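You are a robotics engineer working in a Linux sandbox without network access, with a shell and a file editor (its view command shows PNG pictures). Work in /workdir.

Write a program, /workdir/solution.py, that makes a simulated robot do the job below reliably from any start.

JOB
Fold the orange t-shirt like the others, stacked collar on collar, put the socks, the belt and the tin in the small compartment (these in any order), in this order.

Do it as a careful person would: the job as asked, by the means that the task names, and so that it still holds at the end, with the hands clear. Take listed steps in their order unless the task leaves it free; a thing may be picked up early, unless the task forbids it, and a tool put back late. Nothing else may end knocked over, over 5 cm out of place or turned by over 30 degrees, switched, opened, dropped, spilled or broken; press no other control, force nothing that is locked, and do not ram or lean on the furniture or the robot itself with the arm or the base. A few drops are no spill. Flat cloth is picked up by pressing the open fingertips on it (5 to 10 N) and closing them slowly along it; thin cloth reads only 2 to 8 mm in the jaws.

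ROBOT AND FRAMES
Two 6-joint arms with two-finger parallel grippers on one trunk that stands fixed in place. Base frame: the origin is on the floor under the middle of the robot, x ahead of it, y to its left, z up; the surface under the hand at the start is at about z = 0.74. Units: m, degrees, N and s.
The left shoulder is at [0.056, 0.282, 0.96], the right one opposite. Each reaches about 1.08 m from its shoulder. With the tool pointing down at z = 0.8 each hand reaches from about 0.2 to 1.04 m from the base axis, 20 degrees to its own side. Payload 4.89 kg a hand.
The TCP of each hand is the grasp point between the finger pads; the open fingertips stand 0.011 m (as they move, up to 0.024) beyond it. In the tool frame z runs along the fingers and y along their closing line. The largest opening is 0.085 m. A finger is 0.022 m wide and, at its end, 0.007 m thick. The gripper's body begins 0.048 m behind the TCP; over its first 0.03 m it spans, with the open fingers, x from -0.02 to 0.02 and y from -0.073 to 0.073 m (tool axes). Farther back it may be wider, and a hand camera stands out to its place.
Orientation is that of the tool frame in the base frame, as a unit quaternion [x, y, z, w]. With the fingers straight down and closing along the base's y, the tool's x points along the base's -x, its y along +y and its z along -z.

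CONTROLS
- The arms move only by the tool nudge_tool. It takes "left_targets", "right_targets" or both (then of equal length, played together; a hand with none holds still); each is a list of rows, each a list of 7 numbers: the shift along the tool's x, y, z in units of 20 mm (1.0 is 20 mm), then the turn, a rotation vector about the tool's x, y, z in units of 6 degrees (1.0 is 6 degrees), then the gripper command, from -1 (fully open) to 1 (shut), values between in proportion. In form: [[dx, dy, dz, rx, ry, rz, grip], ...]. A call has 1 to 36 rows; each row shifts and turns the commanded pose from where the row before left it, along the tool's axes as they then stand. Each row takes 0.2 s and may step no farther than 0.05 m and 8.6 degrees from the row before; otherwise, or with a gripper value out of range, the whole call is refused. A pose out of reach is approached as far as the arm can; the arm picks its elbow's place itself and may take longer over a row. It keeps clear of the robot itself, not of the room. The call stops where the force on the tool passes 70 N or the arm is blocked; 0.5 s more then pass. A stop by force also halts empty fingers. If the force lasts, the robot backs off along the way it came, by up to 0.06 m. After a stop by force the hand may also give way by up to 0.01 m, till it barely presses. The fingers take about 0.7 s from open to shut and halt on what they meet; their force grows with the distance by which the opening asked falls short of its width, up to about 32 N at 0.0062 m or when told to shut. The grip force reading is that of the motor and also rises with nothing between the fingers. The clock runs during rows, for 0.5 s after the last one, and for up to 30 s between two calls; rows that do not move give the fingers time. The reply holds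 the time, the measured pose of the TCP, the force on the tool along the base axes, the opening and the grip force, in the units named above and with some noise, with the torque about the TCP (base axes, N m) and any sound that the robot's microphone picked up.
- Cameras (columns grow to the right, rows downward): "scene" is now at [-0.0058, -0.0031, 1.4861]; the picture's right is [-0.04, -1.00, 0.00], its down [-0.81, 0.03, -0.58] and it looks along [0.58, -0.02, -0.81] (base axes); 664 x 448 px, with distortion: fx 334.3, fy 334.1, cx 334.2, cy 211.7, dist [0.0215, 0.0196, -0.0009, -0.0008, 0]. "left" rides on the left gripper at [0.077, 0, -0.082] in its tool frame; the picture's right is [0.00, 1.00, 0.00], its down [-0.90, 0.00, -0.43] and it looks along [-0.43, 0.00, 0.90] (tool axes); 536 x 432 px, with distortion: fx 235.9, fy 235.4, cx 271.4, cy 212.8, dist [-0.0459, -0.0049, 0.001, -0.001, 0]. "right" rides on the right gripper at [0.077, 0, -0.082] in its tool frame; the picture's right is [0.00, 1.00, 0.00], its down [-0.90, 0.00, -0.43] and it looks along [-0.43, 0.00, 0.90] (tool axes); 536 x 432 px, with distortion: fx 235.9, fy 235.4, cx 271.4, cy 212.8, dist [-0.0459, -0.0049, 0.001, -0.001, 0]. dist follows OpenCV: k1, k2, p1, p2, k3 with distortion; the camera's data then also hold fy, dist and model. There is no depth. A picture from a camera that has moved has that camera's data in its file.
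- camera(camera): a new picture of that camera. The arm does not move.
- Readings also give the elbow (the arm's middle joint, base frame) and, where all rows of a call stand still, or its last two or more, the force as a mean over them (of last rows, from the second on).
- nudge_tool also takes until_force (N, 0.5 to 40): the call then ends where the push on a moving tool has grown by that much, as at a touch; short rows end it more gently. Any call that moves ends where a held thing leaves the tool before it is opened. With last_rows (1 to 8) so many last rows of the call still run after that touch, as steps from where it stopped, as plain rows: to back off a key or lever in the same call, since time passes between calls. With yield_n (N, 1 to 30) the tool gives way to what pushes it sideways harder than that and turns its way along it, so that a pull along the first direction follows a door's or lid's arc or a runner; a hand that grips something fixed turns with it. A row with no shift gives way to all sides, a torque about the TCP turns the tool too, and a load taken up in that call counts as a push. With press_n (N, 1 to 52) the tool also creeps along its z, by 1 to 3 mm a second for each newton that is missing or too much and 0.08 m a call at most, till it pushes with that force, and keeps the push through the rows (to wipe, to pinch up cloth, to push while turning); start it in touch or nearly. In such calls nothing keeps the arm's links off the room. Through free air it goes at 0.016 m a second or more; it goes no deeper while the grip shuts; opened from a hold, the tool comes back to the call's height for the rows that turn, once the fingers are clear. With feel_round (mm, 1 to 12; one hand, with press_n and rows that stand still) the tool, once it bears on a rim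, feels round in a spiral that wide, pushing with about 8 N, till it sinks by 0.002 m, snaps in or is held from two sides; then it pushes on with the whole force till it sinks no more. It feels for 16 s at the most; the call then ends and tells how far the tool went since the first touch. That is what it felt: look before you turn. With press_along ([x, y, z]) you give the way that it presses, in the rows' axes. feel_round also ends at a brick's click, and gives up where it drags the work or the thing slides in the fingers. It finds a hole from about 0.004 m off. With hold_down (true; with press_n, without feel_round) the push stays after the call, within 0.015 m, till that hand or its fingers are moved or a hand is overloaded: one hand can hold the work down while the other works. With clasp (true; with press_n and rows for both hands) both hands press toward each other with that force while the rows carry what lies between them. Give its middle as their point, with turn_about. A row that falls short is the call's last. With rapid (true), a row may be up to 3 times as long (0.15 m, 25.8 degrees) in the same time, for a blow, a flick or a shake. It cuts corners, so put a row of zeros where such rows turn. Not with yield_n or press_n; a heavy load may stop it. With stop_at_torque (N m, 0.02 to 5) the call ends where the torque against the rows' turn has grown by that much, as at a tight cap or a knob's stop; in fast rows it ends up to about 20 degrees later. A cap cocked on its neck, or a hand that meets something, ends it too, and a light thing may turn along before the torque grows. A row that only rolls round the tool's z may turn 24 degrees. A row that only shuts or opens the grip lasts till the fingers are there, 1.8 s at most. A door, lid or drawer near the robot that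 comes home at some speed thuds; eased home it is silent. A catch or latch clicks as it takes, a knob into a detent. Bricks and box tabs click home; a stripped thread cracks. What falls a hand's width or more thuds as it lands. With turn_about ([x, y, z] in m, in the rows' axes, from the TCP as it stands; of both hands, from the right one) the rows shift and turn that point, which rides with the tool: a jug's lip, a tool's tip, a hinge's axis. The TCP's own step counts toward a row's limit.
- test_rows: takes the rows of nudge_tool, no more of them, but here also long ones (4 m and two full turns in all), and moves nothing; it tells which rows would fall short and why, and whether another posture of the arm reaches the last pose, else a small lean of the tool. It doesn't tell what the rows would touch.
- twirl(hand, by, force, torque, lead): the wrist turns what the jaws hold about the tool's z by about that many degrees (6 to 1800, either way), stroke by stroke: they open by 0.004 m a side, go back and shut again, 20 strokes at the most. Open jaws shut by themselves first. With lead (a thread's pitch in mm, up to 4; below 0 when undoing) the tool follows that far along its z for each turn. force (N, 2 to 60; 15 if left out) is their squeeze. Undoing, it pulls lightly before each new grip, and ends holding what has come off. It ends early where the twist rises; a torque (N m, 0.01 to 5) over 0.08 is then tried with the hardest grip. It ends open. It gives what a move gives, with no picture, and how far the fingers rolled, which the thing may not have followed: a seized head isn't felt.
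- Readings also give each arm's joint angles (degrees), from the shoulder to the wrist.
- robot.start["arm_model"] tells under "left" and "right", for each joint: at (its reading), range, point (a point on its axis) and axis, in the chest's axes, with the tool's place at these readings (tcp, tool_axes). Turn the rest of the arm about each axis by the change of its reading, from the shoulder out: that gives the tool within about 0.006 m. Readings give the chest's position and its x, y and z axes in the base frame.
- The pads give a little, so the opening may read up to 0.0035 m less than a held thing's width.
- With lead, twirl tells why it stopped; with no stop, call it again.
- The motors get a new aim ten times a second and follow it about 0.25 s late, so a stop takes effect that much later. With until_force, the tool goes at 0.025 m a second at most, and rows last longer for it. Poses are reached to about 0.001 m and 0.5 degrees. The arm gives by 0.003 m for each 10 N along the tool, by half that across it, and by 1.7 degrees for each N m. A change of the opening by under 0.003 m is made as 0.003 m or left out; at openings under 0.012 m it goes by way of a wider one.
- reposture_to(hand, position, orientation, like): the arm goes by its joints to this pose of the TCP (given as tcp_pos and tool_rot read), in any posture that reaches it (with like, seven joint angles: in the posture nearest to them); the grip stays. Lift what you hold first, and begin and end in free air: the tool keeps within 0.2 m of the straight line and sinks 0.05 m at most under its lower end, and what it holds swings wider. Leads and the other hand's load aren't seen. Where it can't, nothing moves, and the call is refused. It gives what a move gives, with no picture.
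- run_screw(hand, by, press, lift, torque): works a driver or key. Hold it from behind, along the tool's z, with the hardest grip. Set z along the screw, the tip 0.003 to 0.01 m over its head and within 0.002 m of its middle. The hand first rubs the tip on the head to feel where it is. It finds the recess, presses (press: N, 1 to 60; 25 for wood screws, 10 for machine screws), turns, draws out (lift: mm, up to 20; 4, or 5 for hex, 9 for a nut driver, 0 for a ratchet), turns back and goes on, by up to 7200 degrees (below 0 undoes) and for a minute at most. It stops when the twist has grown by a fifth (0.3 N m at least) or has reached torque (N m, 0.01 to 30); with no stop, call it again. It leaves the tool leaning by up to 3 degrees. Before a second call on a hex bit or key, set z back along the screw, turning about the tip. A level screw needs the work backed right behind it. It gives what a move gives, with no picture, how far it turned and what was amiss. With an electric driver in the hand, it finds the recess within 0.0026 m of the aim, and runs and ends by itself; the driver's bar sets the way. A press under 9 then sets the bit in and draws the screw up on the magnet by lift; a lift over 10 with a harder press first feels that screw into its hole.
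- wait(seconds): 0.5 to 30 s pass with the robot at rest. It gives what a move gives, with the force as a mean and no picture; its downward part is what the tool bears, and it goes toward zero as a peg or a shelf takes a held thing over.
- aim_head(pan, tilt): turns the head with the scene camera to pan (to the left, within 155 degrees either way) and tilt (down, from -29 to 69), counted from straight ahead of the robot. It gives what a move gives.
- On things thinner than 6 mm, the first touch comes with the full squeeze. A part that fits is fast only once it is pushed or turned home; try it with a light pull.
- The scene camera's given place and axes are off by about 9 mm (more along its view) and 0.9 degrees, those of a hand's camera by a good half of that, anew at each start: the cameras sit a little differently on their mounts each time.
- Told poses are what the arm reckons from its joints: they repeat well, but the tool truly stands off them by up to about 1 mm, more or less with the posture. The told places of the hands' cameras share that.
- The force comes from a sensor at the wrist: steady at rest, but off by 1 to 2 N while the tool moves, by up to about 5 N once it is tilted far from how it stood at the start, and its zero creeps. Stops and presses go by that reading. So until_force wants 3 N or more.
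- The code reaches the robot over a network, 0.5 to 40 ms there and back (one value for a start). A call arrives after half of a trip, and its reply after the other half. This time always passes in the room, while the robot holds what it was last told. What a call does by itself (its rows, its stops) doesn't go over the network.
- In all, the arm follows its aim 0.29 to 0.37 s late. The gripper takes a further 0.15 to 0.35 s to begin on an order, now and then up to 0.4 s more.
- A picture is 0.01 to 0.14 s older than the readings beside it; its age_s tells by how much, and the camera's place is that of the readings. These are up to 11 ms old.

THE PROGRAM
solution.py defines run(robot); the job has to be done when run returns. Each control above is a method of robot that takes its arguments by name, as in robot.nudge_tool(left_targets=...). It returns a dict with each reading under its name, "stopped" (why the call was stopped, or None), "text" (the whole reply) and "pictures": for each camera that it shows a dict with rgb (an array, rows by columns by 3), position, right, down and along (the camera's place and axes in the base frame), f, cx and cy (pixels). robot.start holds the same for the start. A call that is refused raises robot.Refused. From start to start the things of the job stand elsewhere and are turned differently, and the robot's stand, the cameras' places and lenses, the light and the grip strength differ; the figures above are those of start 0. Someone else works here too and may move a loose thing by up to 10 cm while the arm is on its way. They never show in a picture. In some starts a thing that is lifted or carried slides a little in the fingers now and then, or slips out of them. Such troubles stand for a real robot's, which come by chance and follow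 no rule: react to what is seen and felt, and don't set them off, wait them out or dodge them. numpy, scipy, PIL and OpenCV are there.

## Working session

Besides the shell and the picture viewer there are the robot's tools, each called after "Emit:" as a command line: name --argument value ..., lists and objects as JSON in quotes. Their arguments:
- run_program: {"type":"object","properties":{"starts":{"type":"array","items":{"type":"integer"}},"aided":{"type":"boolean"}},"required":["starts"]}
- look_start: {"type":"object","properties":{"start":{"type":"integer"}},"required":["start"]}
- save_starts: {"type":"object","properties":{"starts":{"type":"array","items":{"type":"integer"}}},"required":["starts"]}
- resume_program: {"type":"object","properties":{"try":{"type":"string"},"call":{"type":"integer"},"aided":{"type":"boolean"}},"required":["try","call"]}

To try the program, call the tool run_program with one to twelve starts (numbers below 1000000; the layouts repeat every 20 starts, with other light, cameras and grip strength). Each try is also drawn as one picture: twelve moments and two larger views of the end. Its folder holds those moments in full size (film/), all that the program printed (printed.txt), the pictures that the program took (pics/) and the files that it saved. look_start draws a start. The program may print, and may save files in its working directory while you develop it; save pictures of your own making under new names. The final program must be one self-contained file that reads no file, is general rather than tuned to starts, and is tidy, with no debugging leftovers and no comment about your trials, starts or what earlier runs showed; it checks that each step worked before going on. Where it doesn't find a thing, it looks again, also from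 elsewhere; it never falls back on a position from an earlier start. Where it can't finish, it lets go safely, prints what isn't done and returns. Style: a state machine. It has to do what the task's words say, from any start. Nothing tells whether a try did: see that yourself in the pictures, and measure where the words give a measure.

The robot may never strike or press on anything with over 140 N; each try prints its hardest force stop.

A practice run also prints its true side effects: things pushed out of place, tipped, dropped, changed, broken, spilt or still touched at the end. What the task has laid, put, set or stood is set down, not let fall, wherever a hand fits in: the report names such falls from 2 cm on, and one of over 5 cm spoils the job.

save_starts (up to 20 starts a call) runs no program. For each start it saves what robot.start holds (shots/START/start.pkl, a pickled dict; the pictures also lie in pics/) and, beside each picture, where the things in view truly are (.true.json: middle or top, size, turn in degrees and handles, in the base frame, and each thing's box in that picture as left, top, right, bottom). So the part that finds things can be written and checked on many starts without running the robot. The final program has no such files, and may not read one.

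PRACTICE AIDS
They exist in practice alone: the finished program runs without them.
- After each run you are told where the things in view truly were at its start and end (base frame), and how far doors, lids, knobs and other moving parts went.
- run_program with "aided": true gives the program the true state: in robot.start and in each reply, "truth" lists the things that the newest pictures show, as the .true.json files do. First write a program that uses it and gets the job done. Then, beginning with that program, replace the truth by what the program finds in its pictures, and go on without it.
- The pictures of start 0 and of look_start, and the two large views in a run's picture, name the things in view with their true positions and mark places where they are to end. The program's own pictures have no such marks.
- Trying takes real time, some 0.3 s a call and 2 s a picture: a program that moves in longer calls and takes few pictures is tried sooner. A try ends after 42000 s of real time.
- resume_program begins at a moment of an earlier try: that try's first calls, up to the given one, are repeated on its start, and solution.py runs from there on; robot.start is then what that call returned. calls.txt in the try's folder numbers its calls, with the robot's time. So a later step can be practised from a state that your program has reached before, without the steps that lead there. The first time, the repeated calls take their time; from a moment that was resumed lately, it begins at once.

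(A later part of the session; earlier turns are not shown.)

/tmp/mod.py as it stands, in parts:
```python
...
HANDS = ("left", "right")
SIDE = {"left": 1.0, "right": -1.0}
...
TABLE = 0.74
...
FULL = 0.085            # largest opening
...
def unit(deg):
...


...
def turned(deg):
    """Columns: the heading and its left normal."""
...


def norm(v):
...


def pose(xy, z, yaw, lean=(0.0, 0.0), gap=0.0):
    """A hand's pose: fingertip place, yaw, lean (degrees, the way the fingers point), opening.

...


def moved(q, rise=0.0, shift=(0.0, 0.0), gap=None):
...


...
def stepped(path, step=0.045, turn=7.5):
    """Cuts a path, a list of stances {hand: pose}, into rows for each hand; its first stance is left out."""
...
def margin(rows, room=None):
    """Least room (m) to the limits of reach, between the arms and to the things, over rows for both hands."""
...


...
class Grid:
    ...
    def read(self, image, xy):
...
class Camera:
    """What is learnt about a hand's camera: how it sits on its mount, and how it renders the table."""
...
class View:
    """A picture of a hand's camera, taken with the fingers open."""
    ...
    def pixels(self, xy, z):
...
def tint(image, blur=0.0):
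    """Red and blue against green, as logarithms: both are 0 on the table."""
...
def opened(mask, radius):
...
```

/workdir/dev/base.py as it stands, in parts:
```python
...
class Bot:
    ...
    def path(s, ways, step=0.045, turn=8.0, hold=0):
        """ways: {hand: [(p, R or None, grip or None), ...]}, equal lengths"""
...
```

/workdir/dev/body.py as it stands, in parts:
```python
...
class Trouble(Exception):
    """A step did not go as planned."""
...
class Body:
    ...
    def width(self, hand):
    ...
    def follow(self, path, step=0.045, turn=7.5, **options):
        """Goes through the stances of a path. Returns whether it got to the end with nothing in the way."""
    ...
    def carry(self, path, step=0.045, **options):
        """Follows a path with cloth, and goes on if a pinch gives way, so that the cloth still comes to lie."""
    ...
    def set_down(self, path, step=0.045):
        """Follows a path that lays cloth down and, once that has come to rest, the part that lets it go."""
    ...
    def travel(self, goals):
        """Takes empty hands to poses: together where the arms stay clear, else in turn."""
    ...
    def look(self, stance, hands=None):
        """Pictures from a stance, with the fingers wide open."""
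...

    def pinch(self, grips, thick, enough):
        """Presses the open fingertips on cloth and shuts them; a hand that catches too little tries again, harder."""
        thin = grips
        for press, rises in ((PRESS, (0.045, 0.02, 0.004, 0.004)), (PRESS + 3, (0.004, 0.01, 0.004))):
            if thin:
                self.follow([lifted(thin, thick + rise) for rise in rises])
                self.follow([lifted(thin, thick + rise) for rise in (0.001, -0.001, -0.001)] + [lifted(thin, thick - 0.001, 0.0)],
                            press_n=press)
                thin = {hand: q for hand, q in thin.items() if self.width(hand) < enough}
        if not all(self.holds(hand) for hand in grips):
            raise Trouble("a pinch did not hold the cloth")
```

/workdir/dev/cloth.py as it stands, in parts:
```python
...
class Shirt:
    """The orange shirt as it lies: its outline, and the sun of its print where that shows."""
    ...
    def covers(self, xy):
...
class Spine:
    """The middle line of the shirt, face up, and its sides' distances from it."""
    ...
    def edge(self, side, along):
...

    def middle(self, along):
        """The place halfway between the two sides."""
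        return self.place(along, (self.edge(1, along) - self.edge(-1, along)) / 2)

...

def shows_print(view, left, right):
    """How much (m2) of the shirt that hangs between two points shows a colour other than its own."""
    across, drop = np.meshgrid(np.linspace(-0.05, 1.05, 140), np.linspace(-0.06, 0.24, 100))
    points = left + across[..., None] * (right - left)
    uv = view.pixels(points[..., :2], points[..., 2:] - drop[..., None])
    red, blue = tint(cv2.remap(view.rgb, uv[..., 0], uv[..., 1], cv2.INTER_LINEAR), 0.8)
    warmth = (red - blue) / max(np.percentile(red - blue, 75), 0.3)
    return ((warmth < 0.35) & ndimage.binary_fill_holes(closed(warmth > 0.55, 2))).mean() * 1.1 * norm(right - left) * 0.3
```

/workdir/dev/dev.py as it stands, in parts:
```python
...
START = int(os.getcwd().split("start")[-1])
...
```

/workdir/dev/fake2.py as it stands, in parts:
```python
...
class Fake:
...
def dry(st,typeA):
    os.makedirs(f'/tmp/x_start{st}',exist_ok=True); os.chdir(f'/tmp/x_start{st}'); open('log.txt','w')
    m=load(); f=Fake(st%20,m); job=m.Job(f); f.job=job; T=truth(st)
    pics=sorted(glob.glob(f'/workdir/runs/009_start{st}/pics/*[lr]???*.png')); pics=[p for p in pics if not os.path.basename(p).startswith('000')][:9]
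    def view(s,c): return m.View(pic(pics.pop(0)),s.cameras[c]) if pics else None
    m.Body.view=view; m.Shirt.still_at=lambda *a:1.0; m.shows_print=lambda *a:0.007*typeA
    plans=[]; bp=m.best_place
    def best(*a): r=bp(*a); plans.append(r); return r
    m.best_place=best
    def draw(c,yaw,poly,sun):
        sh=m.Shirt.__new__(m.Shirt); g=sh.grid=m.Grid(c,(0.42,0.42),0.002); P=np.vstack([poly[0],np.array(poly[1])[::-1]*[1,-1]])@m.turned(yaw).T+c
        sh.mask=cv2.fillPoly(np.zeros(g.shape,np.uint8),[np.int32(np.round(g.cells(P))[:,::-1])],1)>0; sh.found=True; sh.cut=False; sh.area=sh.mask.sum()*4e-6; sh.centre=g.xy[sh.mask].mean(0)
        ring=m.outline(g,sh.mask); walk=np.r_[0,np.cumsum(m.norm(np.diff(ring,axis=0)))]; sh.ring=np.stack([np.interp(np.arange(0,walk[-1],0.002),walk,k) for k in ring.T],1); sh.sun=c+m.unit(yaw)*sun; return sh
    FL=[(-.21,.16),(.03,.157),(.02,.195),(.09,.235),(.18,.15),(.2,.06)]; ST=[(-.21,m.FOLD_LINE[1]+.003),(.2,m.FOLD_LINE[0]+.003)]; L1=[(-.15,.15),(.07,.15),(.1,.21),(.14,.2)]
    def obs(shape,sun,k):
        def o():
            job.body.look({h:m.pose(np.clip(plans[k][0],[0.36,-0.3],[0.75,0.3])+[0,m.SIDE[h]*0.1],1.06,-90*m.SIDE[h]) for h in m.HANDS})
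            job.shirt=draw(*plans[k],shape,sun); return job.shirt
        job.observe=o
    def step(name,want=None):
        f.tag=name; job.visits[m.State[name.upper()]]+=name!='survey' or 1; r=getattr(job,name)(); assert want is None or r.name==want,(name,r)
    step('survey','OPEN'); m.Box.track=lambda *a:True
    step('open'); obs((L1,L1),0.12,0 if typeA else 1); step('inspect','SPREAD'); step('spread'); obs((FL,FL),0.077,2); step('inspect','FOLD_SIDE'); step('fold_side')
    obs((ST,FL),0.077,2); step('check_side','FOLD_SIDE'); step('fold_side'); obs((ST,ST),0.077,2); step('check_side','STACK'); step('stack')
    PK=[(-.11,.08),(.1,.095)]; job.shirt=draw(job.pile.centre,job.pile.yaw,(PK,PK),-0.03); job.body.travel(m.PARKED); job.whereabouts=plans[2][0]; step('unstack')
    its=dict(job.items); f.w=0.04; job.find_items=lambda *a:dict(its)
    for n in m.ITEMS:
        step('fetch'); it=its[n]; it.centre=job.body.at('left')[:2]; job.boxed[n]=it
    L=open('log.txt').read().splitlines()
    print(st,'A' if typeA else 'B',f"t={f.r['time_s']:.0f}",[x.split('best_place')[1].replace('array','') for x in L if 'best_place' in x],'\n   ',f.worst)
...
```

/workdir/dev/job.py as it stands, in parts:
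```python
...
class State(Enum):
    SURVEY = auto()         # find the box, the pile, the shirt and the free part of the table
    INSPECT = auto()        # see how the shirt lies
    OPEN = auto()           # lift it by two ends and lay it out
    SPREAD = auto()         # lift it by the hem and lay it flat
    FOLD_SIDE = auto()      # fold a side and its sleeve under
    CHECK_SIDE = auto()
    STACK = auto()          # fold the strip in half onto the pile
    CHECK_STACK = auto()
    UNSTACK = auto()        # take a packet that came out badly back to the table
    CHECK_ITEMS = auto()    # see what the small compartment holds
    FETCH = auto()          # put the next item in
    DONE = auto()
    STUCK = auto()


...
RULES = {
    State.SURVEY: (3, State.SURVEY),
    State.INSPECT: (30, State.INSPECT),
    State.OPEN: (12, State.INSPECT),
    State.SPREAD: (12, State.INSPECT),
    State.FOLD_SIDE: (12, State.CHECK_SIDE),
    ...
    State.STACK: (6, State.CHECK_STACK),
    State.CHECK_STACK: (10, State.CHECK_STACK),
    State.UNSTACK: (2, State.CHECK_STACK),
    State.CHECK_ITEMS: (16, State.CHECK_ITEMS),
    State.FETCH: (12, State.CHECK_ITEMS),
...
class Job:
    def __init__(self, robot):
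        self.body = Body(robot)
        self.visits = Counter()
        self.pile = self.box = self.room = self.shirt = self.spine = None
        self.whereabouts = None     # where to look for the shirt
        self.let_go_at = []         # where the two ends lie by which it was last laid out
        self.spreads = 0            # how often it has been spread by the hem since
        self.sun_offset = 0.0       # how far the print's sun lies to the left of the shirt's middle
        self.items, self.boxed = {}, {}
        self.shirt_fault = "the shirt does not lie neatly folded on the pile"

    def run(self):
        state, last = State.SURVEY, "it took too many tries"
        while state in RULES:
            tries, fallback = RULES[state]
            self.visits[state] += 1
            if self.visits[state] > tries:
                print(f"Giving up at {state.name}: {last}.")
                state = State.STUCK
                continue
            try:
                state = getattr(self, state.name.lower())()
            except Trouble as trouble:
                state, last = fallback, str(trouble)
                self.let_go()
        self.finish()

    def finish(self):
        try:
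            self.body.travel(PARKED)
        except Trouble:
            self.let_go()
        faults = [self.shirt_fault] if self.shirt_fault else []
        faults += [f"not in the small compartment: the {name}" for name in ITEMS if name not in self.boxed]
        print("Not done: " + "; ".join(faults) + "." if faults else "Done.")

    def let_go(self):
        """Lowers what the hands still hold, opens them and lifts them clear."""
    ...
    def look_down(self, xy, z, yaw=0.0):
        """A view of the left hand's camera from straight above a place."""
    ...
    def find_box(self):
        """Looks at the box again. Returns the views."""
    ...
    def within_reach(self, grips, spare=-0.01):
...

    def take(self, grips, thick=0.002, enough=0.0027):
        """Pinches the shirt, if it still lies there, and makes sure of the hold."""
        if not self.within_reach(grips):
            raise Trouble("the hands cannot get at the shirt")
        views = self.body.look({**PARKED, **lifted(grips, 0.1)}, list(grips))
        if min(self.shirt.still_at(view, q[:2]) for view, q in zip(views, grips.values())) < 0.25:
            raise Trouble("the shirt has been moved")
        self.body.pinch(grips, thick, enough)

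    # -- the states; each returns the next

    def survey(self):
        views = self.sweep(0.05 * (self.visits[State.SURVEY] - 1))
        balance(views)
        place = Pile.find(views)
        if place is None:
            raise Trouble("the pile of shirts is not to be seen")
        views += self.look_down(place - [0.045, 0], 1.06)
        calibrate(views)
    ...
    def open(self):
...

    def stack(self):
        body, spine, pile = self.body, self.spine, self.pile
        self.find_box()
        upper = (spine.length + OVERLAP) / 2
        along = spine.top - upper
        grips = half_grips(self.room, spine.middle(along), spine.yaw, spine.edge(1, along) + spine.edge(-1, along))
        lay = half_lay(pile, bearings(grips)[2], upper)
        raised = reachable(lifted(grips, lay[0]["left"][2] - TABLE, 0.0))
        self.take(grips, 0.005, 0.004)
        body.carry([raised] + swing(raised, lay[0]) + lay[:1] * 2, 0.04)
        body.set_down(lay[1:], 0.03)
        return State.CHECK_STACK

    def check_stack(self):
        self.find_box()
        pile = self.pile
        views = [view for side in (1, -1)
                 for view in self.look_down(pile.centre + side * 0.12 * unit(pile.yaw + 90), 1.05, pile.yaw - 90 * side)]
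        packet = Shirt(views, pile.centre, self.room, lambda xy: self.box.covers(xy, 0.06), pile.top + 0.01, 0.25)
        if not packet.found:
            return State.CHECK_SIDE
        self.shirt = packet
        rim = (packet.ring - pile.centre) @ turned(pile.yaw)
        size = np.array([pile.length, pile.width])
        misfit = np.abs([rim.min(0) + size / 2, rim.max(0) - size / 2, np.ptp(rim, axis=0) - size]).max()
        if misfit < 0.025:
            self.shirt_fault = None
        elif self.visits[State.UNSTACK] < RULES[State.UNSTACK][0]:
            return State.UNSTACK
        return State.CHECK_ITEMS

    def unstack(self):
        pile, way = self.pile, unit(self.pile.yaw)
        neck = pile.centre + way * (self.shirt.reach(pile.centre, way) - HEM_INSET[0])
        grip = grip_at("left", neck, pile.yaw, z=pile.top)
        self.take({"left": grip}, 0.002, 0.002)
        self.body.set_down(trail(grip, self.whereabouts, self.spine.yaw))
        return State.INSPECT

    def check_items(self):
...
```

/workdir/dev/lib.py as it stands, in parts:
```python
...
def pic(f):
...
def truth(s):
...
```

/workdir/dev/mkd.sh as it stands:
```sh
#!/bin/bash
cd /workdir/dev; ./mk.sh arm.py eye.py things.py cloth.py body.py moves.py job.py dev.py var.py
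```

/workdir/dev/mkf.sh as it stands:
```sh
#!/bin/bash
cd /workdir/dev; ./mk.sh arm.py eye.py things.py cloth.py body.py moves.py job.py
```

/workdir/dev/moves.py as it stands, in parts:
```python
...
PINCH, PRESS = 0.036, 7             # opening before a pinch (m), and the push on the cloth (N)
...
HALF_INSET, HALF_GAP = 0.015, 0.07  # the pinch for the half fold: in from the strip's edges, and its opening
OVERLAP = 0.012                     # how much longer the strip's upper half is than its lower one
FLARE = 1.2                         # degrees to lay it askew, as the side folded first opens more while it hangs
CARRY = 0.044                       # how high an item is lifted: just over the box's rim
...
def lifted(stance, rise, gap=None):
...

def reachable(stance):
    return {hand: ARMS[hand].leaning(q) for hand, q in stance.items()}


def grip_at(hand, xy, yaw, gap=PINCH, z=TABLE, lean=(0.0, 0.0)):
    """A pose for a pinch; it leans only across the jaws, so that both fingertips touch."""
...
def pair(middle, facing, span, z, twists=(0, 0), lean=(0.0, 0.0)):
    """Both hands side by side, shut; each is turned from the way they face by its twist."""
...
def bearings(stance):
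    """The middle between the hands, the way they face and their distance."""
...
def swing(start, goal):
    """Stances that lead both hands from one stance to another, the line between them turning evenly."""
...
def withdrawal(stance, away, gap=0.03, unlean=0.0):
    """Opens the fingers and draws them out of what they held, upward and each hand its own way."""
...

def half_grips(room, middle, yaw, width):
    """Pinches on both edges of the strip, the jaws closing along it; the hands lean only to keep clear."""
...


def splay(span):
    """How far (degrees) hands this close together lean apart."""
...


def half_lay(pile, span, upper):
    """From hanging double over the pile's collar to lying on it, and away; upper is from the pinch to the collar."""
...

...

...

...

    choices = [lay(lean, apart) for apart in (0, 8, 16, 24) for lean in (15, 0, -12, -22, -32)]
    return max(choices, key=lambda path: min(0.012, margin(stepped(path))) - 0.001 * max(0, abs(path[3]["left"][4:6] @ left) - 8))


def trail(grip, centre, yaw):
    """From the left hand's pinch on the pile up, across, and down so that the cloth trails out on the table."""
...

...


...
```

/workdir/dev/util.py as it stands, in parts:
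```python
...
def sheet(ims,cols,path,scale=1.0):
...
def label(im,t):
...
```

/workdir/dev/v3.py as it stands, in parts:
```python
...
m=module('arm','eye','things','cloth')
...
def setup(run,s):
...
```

View /tmp/b.png

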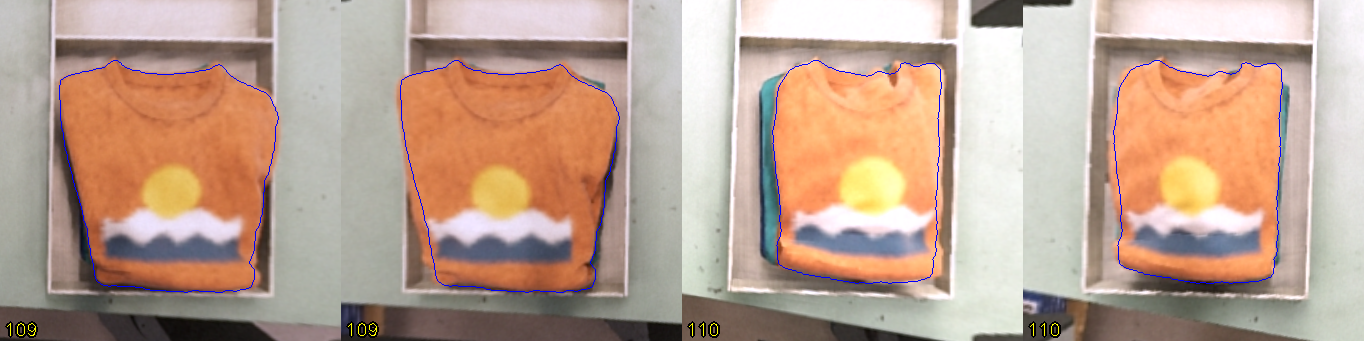

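View /tmp/a.png

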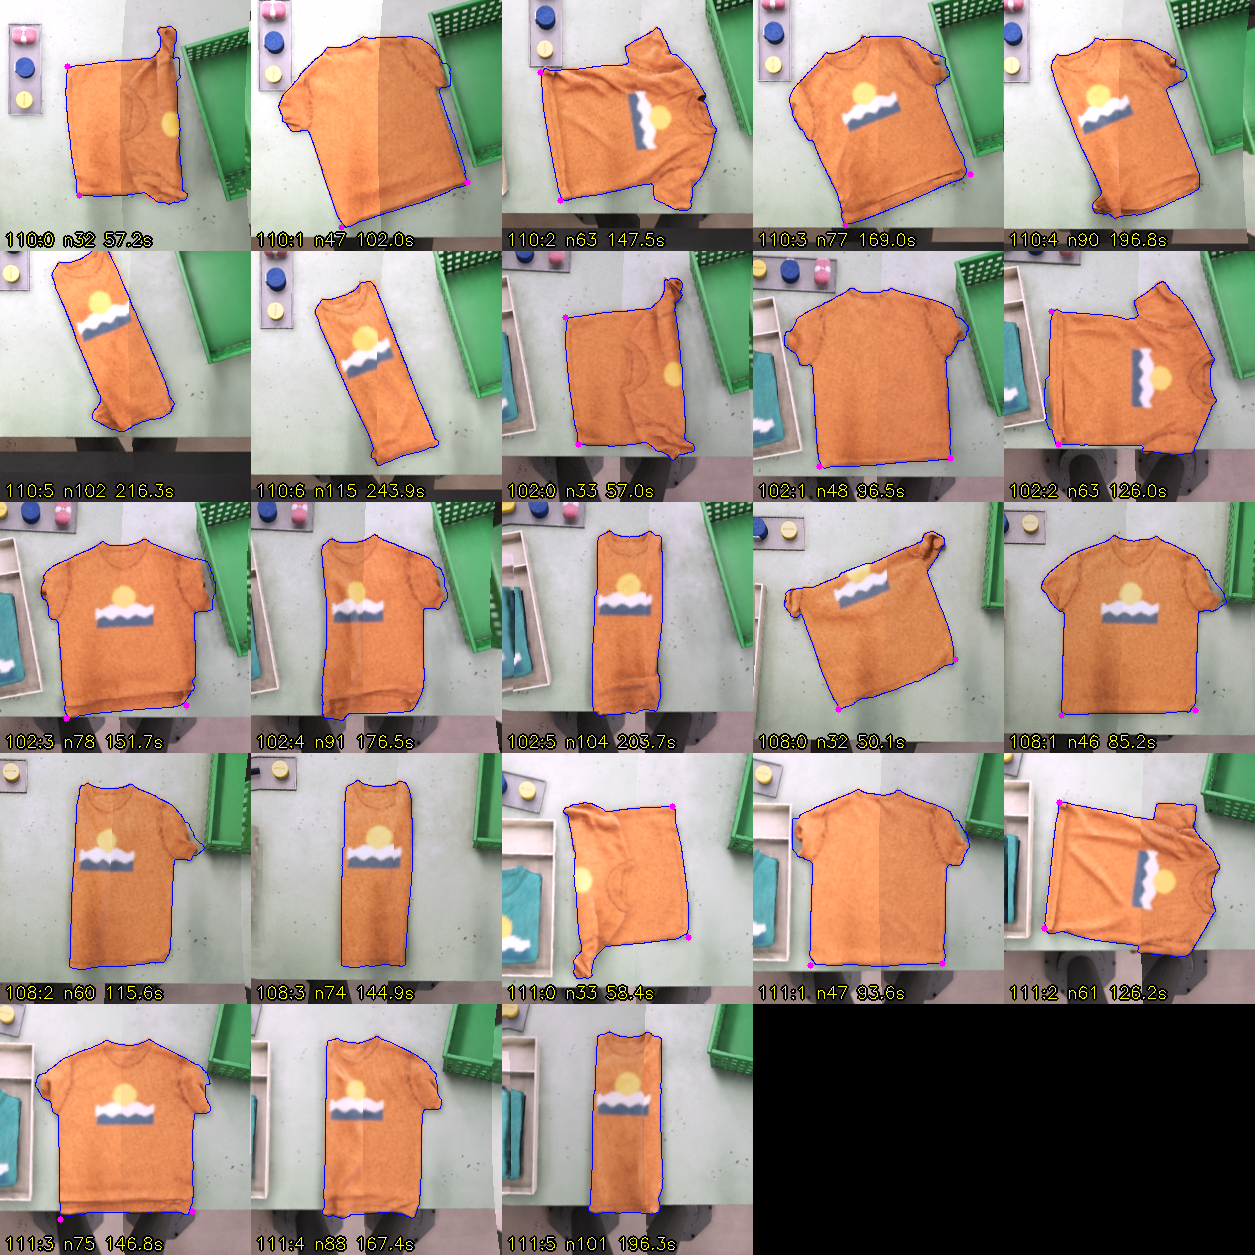

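```bash
cd /workdir/dev; python3 - <<'E'
import glob,cv2,sys
sys.path.insert(0,'/workdir/dev')
from util import sheet,label
ims=[]
for s in range(100,112):
    f=sorted(glob.glob(f'/workdir/runs/015_start{s}/pics/*scene.png'))[1]
    ims.append(label(cv2.imread(f)[:300,170:520,::-1].copy(),str(s)))
sheet(ims,4,'/tmp/a.png')
E
grep -h "shows_print" ../runs/01[34]_start*/log.txt | awk '{print $NF}' | tr '\n' ' '
```

```text
0.005 0.0 0.0008 0.0005 0.0005 0.0061 0.0 0.0075 0.0 0.0066 0.0 0.0077 0.0 0.0001 0.0067 0.0 0.0 0.0 0.0066 0.0067 0.0001 0.0 0.0 0.007 0.0 0.0 0.0 0.0 0.0 0.0 0.0072 0.0 0.0005 0.0027 0.0 0.0001 0.0001 0.0076 0.0 
```

View /tmp/a.png

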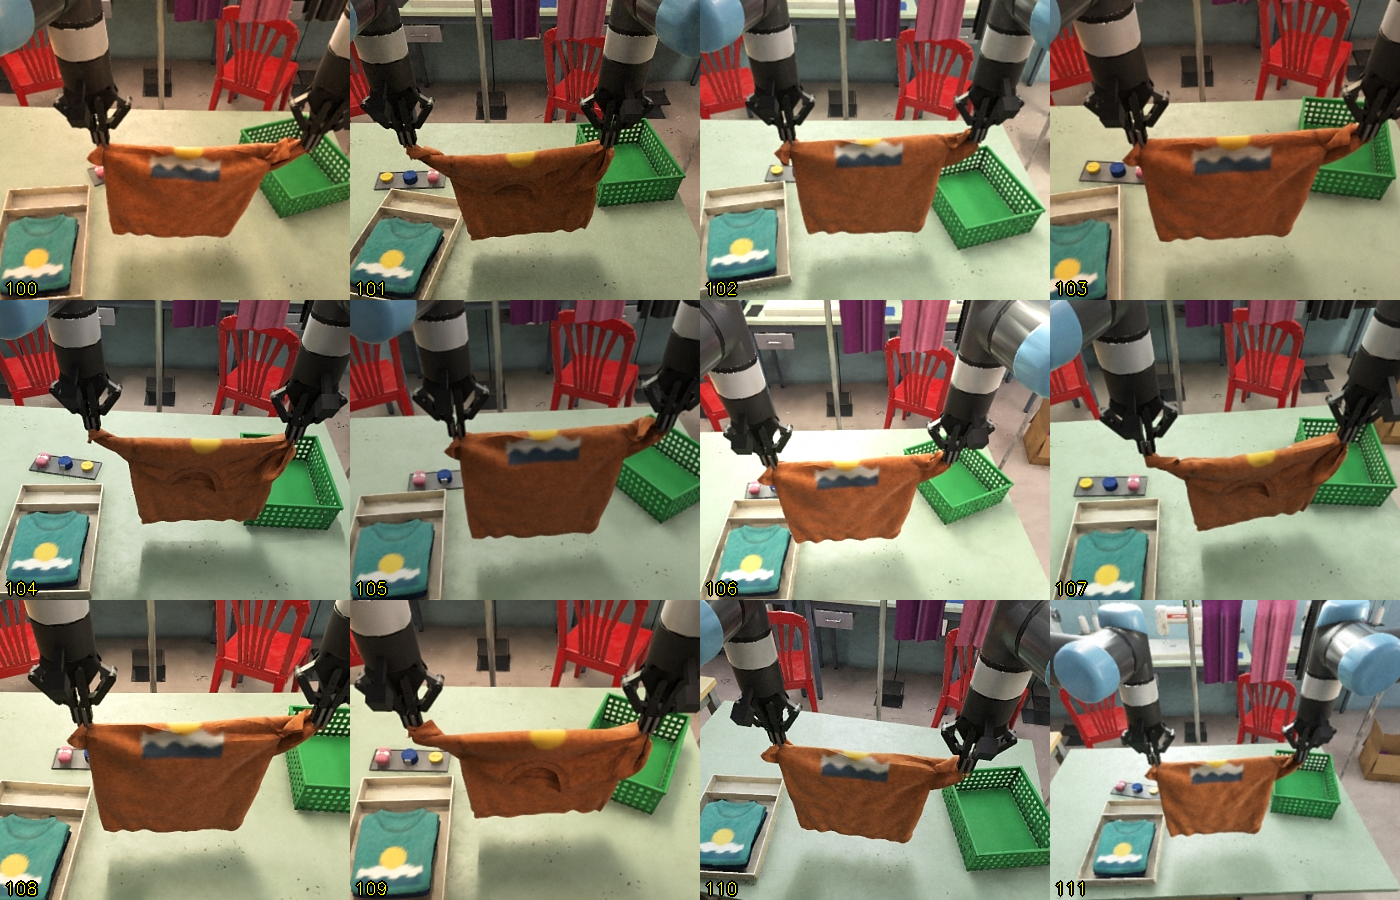

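```bash
cd /workdir/dev
python3 - <<'E'
def sub(f,a,b):
    s=open(f).read(); assert s.count(a)==1,(f,a,s.count(a)); open(f,'w').write(s.replace(a,b))
s=open('cloth.py').read(); i=s.index('def shows_print')
open('cloth.py','w').write(s[:i]+'''def shows_print(view, left, right):
    """How much (m2) of the shirt that hangs between two points shows a colour other than its own."""
    across, drop = np.meshgrid(np.linspace(0.0, 1.0, 120), np.linspace(0.0, 0.18, 60))
    points = left + across[..., None] * (right - left)
    uv = view.pixels(points[..., :2], points[..., 2:] - drop[..., None])
    red, blue = tint(cv2.remap(view.rgb, uv[..., 0], uv[..., 1], cv2.INTER_LINEAR), 0.8)
    warmth = (red - blue) / max(np.percentile(red - blue, 75), 0.3)
    within = ndimage.binary_closing(np.pad(warmth > 0.55, ((0, 0), (30, 30))), np.ones((1, 57)))[:, 30:-30]
    return opened((warmth < 0.35) & within & (np.abs(across - 0.5) < 0.35), 2).mean() * norm(right - left) * 0.18
''')
E
cat > t31.py <<'E'
from v3 import *
for run in ('010','012','013','014','015'):
  out=[]
  for d in sorted(glob.glob(f'/workdir/runs/{run}_start*')):
    if not os.path.isdir(d): continue
    s=int(d.split('start')[1]); F=sorted(glob.glob(d+'/pics/*scene.png'))
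    if len(F)<2: continue
    if run=='015':
        c=np.clip(truth(s)['orange t-shirt']['centre'][:2],[0.42,-0.15],[0.55,0.15]); P=[np.r_[c+[0,k*0.187],1.09] for k in (1,-1)]
    else:
        L=open(d+'/log.txt').read().split('camera scene')[0].splitlines(); l=[x for x in L if ' t=' in x][-1]
        P=[np.array(a.split(),float) for a in re.findall(r'\| \w \[([^\]]*)\]',l)]
    out.append(f"{s}{'A' if s%20 in (0,2,3,5,6,8,10,11,16,18) else 'B'}:{m.shows_print(m.View(pic(F[1]),m.Camera()),*P)*1e4:.0f}")
  print(run,*out)
ims=[]
for s in (30,21,22,37):
    S=setup('014',s); st=[x for x in S if x['name']=='stack'][0]
    for v in st['views'][-3:]: ims.append(label(cv2.resize(np.uint8(v.rgb),(432,330)),str(s)))
sheet(ims,3,'/tmp/a.png')
E
python3 t31.py
```

```text
010 80A:74 82A:58 85A:63 87B:0 89B:0 90A:62 91A:72 92B:0 93B:0 94B:0 95B:0 98A:74
012 41B:0 42A:62 46A:75 49B:0 50A:69 51A:67 52B:0 53B:0 55B:0 57B:0 58A:70 59B:0
013 40A:49 42A:0 43A:60 44B:0 45A:74 47B:0 48A:66 49B:0 50A:76 53B:0 54B:0 56A:66
014 21B:36 22A:0 23A:66 24B:0 26A:69 29B:21 30A:70 32B:0 35B:0 37B:0 38A:75 39B:0
015 100A:66 101B:0 102A:71 103A:67 104B:0 105A:71 106A:76 107B:0 108A:71 109B:0 110A:80 111A:70
```

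View /tmp/a.png

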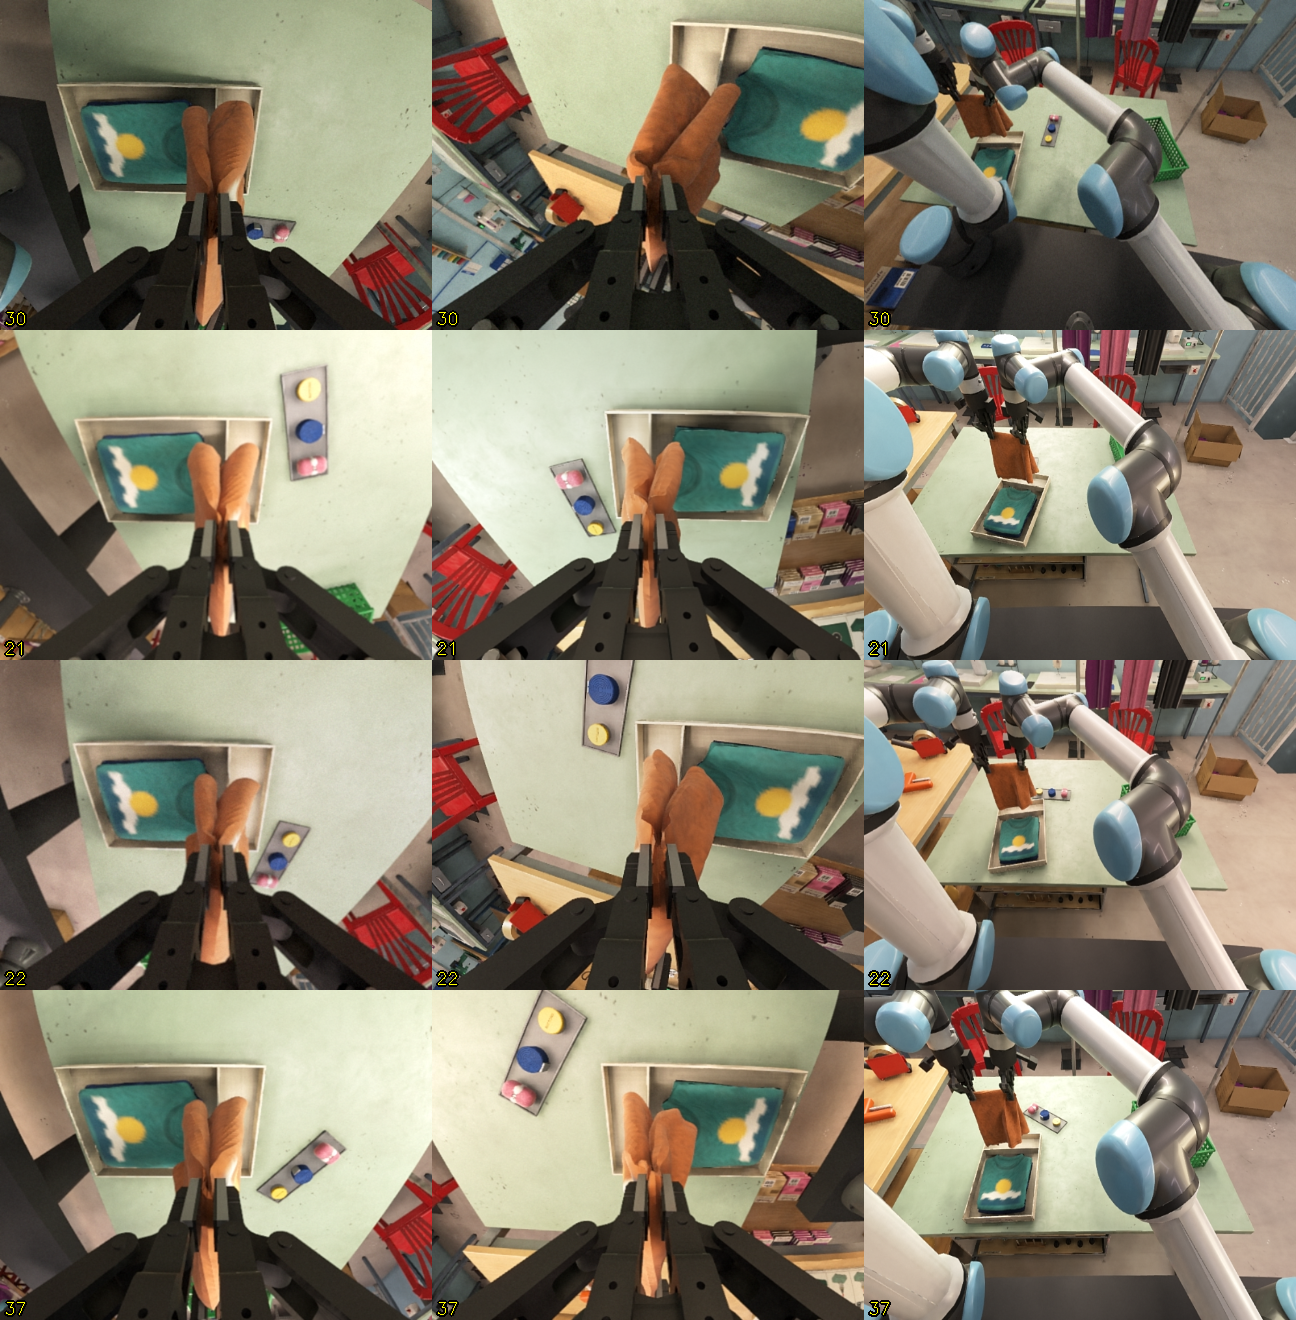

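```bash
cd /workdir/dev; python3 - <<'E'
def sub(f,a,b):
    s=open(f).read(); assert s.count(a)==1,(f,a,s.count(a)); open(f,'w').write(s.replace(a,b))
s=open('moves.py').read(); i=s.index('def half_grips'); j=s.index('def splay')
open('moves.py','w').write(s[:i]+'''def half_grips(room, middle, yaw, width, gap=HALF_GAP, z=TABLE, backs=(0,)):
    """Pinches on both edges of the strip, the jaws closing along it; the hands lean only to keep clear."""
    span, way, left = max(width - 2 * HALF_INSET, 0.12), unit(yaw), unit(yaw + 90)
    choices = [{hand: grip_at(hand, middle + SIDE[hand] * span / 2 * left, yaw - 90 * SIDE[hand], gap, z,
                              left * (lean - SIDE[hand] * splay(span)) - way * back) for hand in HANDS}
               for back in backs for lean in (0, 8, -8, 16, -16)]
    return max(choices, key=lambda grips: min(0.01, margin(stepped([grips, grips]), room)))


'''+s[j:])
s=open('moves.py').read(); i=s.index('def half_lay'); j=s.index('def trail')
open('moves.py','w').write(s[:i]+'''def half_lay(pile, span, hang, tuck):
    """From hanging double over the pile's collar to lying on it, and away.

    The side folds open while it hangs; the hands are closer together by tuck till its ends have landed."""
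    yaw, end = pile.yaw - FLARE, 0.027 - pile.length / 2
    way, left = unit(yaw), unit(yaw + 90)

    def lay(lean, apart):
        centre = pile.centre - way * 0.00022 * lean - left * 0.001      # fingers that point back lay it further back

        def stance(along, high, part, closer=0.0):
            both = pair(centre + way * along, yaw, span - closer, pile.top + high, (-90, 90), way * lean * part)
            return reachable({**both, "right": both["right"] + pose((0, 0), 0, 0, left * apart * part)})

        path = [stance(0.125, hang + 0.05, 0, tuck), stance(0.11, hang + 0.005, 0, tuck),
                stance(end + 0.02, 0.04, 0.8), stance(end, 0.016, 1)]
        away = {hand: -way * (0.25 + np.tan(np.radians(q[4:6] @ way))) for hand, q in path[-1].items()}
        return path + withdrawal(path[-1], away)[:-1] + [lifted(stance(0.05, 0.11, 0), 0.0, 0.03)]

    choices = [lay(lean, apart) for apart in (0, 8, 16, 24) for lean in (15, 0, -12, -22, -32)]
    return max(choices, key=lambda path: min(0.012, margin(stepped(path[1:])))
               - 0.001 * max(0, abs(path[3]["left"][4:6] @ left) - 8))


'''+s[j:])
sub('moves.py','FLARE = 1.2 ','TUCK = 0.035                        # how much closer together the hands hold the strip while it hangs\nFLARE = 1.2 ')
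sub('body.py','def pinch(self, grips, thick, enough):','def pinch(self, grips, thick, enough, push):')
sub('body.py','((PRESS, (0.045, 0.02, 0.004, 0.004)), (PRESS + 3, (0.004, 0.01, 0.004)))','((push, (0.045, 0.02, 0.004, 0.004)), (push + 3, (0.004, 0.01, 0.004)))')
sub('job.py','thick=0.002, enough=0.0027):','thick=0.002, enough=0.0027, push=PRESS):')
sub('job.py','self.body.pinch(grips, thick, enough)\n','''self.body.pinch(grips, thick, enough, push)

    def lay_on_pile(self, grips, hang):
        """Lifts the strip by its middle till it hangs double, this far down, and lays it on the pile."""
        middle, facing, span = bearings(grips)
        lay = half_lay(self.pile, span, hang, self.tuck)
        raised = pair(middle, facing, span - self.tuck, lay[0]["left"][2], (-90, 90))
        self.body.carry([raised] + swing(raised, lay[0]) + lay[:1] * 2, 0.04)
        self.body.set_down(lay[1:], 0.03)
''')
s=open('job.py').read(); i=s.index('    def stack(self)'); j=s.index('    def unstack(self)')
open('job.py','w').write(s[:i]+'''    def stack(self):
        spine = self.spine
        self.find_box()
        upper = (spine.length + OVERLAP) / 2
        grips = half_grips(self.room, spine.middle(spine.top - upper), spine.yaw, spine.width(spine.top - upper))
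        self.take(grips, 0.005, 0.004)
        self.lay_on_pile(grips, upper - HALF_GAP / 2)
        return State.CHECK_STACK

    def check_stack(self):
        self.find_box()
        pile = self.pile
        views = [view for side in (1, -1)
                 for view in self.look_down(pile.centre + side * 0.12 * unit(pile.yaw + 90), 1.05, pile.yaw - 90 * side)]
        packet = Shirt(views, pile.centre, self.room, lambda xy: self.box.covers(xy, 0.06), pile.top + 0.01, 0.25)
        if not packet.found:
            return State.CHECK_SIDE
        self.shirt = packet
        rim = (packet.ring - pile.centre) @ turned(pile.yaw)
        size = np.array([pile.length, pile.width])
        excess = np.ptp(rim, axis=0) - size
        misfit = np.abs([rim.min(0) + size / 2, rim.max(0) - size / 2, excess]).max()
        self.stacked = misfit < 0.025 and packet.sun is not None
        if misfit > 0.022 and np.abs(excess).max() < 0.06 and packet.sun is not None and self.may(State.RESTACK):
            self.tuck = np.clip(self.tuck + excess[1] - 0.005, 0.0, 0.055)
            return State.RESTACK
        if (misfit > 0.04 or packet.sun is None) and self.may(State.UNSTACK):
            return State.UNSTACK
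        return State.CHECK_ITEMS

    def restack(self):
        spine = Spine(self.shirt, self.shirt.centre, self.pile.yaw)
        along = spine.bottom + 0.008
        grips = half_grips(self.room, spine.middle(along), spine.yaw, spine.width(along), 0.05, self.pile.top, (0, 12, 22, 30))
        self.take(grips, 0.016, 0.004, 3)
        self.lay_on_pile(grips, spine.length - 0.033)
        return State.CHECK_STACK

'''+s[j:])
sub('job.py','''    UNSTACK = auto()        # take a packet that came out badly back to the table
''','''    RESTACK = auto()        # lift a packet that lies a little off by its fold, and lay it again
    UNSTACK = auto()        # take one that came out badly back to the table
''')
sub('job.py','''    State.UNSTACK: (2, State.CHECK_STACK),
''','''    State.RESTACK: (3, State.CHECK_STACK),
    State.UNSTACK: (2, State.CHECK_STACK),
''')
sub('job.py','State.CHECK_STACK: (10,','State.CHECK_STACK: (14,')
sub('job.py','''        self.shirt_fault = "the shirt does not lie neatly folded on the pile"
''','''        self.tuck, self.stacked = TUCK, False
''')
sub('job.py','''        faults = [self.shirt_fault] if self.shirt_fault else []
''','''        faults = [] if self.stacked else ["the shirt does not lie neatly folded on the pile"]
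''')
sub('job.py','''            tries, fallback = RULES[state]
            self.visits[state] += 1
            if self.visits[state] > tries:
                print(f"Giving up at {state.name}: {last}.")
                state = State.STUCK
                continue
            try:
                state = getattr(self, state.name.lower())()
            except Trouble as trouble:
                state, last = fallback, str(trouble)
                self.let_go()
        self.finish()
''','''            if not self.may(state):
                print(f"Giving up at {state.name}: {last}.")
                state = State.STUCK
                continue
            self.visits[state] += 1
            try:
                state = getattr(self, state.name.lower())()
            except Trouble as trouble:
                state, last = RULES[state][1], str(trouble)
                self.let_go()
        self.finish()

    def may(self, state):
        return self.visits[state] < RULES[state][0]
''')
sub('cloth.py','''    def middle(self, along):''','''    def width(self, along):
        return self.edge(1, along) + self.edge(-1, along)

    def middle(self, along):''')
E
cat > var.py <<'E'

_V = {112: (.02, .035), 113: (.035, .05), 114: (.05, .02), 115: (.035, .035), 116: (.02, .05), 117: (.035, .02), 118: (.05, .035), 119: (.035, .0),
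      120: (.05, .05), 121: (.02, .02), 122: (.035, .05), 129: (.05, .035)}
if START in _V:
    TUCK = _V[START][0]
    _cs = Job.check_stack
    def _check(s):
        r = _cs(s)
        if r in (State.CHECK_SIDE, State.STUCK): return State.DONE
        _side = s.pile
        s.body.look({"left": pose(_side.centre - 0.13 * unit(_side.yaw + 90), 0.865, _side.yaw + 90, unit(_side.yaw + 90) * 25), "right": pose((0.5, -0.45), 1.06, 0, gap=FULL)}, ["left"])
        if s.visits[State.RESTACK] == 0:
            s.tuck = _V[START][1]; return State.RESTACK
        return State.DONE
    Job.check_stack = _check
    Job.finish = _finish
REAL_CAP = 6000
E
sed -i "s/job.body.travel(m.PARKED); job.whereabouts=plans\[2\]\[0\]; step('unstack')/job.body.travel(m.PARKED); step('restack'); job.whereabouts=plans[2][0]; step('unstack')/; s/m=load(); f=Fake/m=load(); m.TUCK=float(os.environ.get('TUCK',m.TUCK)); f=Fake/" fake2.py
./mkd.sh; TUCK=0.05 python3 fake2.py 62 69 78 70 72 77 71 73 75 67 76 61 2>&1 | grep -v "room " | cut -c1-420
```

```text
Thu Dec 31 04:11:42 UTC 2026
    []
    []
    []
    ['restack:Tn11 sl0.078 cl-0.016 rm0.103 lean23', 'restack:n4 sl0.022 cl-0.006 rm0.024 lean23', 'restack:n14 sl0.013 cl-0.015 rm0.056 lean34']
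    ['restack:Tn10 sl0.081 cl-0.033 rm0.102 lean25', 'restack:n4 sl0.021 cl-0.026 rm0.023 lean25', 'restack:n4 sl0.018 cl-0.005 rm0.018 lean25', 'restack:n14 sl0.023 cl-0.031 rm0.056 lean23']
    []
    []
    ['spread:n29 sl0.009 cl0.004 rm0.030 lean25', 'stack:n23 sl0.008 cl0.020 rm0.128 lean42', 'restack:n14 sl0.011 cl0.020 rm0.061 lean45']
    ['restack:Tn11 sl0.082 cl-0.028 rm0.103 lean23', 'restack:n4 sl0.025 cl-0.017 rm0.024 lean23', 'restack:n4 sl0.022 cl0.004 rm0.019 lean23', 'restack:n14 sl0.009 cl-0.023 rm0.057 lean33']
    []
    []
    []
```

```bash
cd /workdir/dev; python3 - <<'E'
def sub(f,a,b):
    s=open(f).read(); assert s.count(a)==1,(f,a,s.count(a)); open(f,'w').write(s.replace(a,b))
s=open('job.py').read(); i=s.index('\n    def lay_on_pile'); j=s.index('\n    # -- the states')
open('job.py','w').write(s[:i]+s[j:])
sub('job.py','thick=0.002, enough=0.0027, push=PRESS):','thick=0.002, enough=0.0027):')
sub('job.py','self.body.pinch(grips, thick, enough, push)','self.body.pinch(grips, thick, enough, PRESS)')
sub('job.py','''        spine = self.spine
        self.find_box()
''','''        body, spine = self.body, self.spine
        self.find_box()
''')
sub('job.py','''        self.take(grips, 0.005, 0.004)
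        self.lay_on_pile(grips, upper - HALF_GAP / 2)
''','''        middle, facing, span = bearings(grips)
        lay = half_lay(self.pile, span, upper - HALF_GAP / 2, self.tuck)
        raised = pair(middle, facing, span - self.tuck, lay[0]["left"][2], (-90, 90))
        self.take(grips, 0.005, 0.004)
        body.carry([raised] + swing(raised, lay[0]) + lay[:1] * 2, 0.04)
        body.set_down(lay[1:], 0.03)
''')
sub('job.py','''        spine = Spine(self.shirt, self.shirt.centre, self.pile.yaw)
''','''        body, spine = self.body, Spine(self.shirt, self.shirt.centre, self.pile.yaw)
''')
sub('job.py','''        self.take(grips, 0.016, 0.004, 3)
        self.lay_on_pile(grips, spine.length - 0.033)
''','''        if not self.within_reach(grips):
            raise Trouble("the hands cannot get at the fold")
        lay = half_lay(self.pile, bearings(grips)[2], spine.length - 0.033, self.tuck)
        body.travel(lay[-1])
        body.pinch(grips, 0.016, 0.004, 3)
        body.carry(lay[2::-1] + lay[:1] * 2, 0.04)
        body.set_down(lay[1:], 0.03)
''')
sub('moves.py','margin(stepped(path[1:])))\n               - 0.001','margin(stepped(path))) - 0.001')
E
./mkd.sh; TUCK=0.05 python3 fake2.py 62 69 78 70 72 77 71 73 75 67 76 61 2>&1 | grep -v "room " | cut -c1-420; TUCK=0.035 python3 fake2.py 70 73 75 2>&1 | grep -v "room " | cut -c1-420
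```

```text
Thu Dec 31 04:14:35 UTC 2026
    []
    []
    []
    ['restack:n7 sl0.022 cl-0.006 rm0.024 lean23']
    ['restack:n7 sl0.021 cl-0.026 rm0.023 lean25', 'restack:n4 sl0.018 cl-0.005 rm0.018 lean25']
    []
    []
    ['spread:n29 sl0.009 cl0.004 rm0.030 lean25', 'stack:n23 sl0.008 cl0.020 rm0.128 lean42', 'restack:n12 sl0.008 cl0.020 rm0.036 lean45']
    ['restack:n7 sl0.025 cl-0.017 rm0.024 lean23', 'restack:n4 sl0.022 cl0.004 rm0.019 lean23']
    []
    []
    []
    ['restack:n7 sl0.022 cl-0.006 rm0.024 lean23']
    ['spread:n29 sl0.009 cl0.004 rm0.030 lean25', 'stack:n23 sl0.016 cl0.020 rm0.128 lean43', 'restack:n12 sl0.015 cl0.020 rm0.036 lean43']
    ['restack:n7 sl0.025 cl-0.017 rm0.024 lean23', 'restack:n4 sl0.022 cl0.004 rm0.019 lean23']
```

```bash
cd /workdir/dev; python3 - <<'E'
def sub(f,a,b):
    s=open(f).read(); assert s.count(a)==1,(f,a,s.count(a)); open(f,'w').write(s.replace(a,b))
sub('body.py','((push, (0.045, 0.02, 0.004, 0.004)), (push + 3, (0.004, 0.01, 0.004)))','((push, (0.04, 0.016, 0, 0)), (push + 3, (0, 0.006, 0)))')
sub('body.py','self.follow([lifted(thin, thick + rise) for rise in rises])','self.follow([backed(lifted(thin, thick + 0.004), rise) for rise in rises])')
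sub('moves.py','def reachable(stance):','''def backed(stance, rise):
    """A stance drawn back along the fingers."""
    return {hand: moved(q, rise, -rise * np.tan(np.radians(q[4:6]))) for hand, q in stance.items()}


def reachable(stance):''')
E
./mkd.sh; TUCK=0.05 python3 fake2.py 62 69 78 70 72 77 71 73 75 67 76 61 2>&1 | grep -v "room " | cut -c1-420
```

```text
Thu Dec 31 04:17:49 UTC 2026
    []
    []
    []
    ['restack:n7 sl0.022 cl0.003 rm0.024 lean23']
    ['restack:n7 sl0.021 cl-0.014 rm0.023 lean25', 'restack:n4 sl0.018 cl-0.005 rm0.018 lean25']
    []
    []
    ['spread:n29 sl0.009 cl0.004 rm0.030 lean25', 'stack:n23 sl0.008 cl0.020 rm0.128 lean42', 'restack:n12 sl0.008 cl0.020 rm0.036 lean45']
    ['restack:n7 sl0.025 cl-0.009 rm0.024 lean23', 'restack:n4 sl0.022 cl0.004 rm0.019 lean23']
    []
    []
    []
```

```bash
cd /workdir/dev; python3 - <<'E'
def sub(f,a,b):
    s=open(f).read(); assert s.count(a)==1,(f,a,s.count(a)); open(f,'w').write(s.replace(a,b))
sub('moves.py','min(0.01, margin(stepped([grips, grips]), room)))\n\n\ndef splay','min(0.01, margin(stepped([grips, lifted(grips, 0.02), grips]), room)))\n\n\ndef splay')
E
./mkd.sh; TUCK=0.05 python3 fake2.py 69 70 72 75 67 2>&1 | grep -v "room " | cut -c1-420
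```

```text
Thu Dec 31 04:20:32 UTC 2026
    []
    ['restack:n7 sl0.022 cl0.003 rm0.024 lean23']
    []
    ['restack:n8 sl-0.004 cl0.006 rm0.020 lean22', 'restack:n4 sl0.009 cl0.006 rm0.015 lean22']
    []
```

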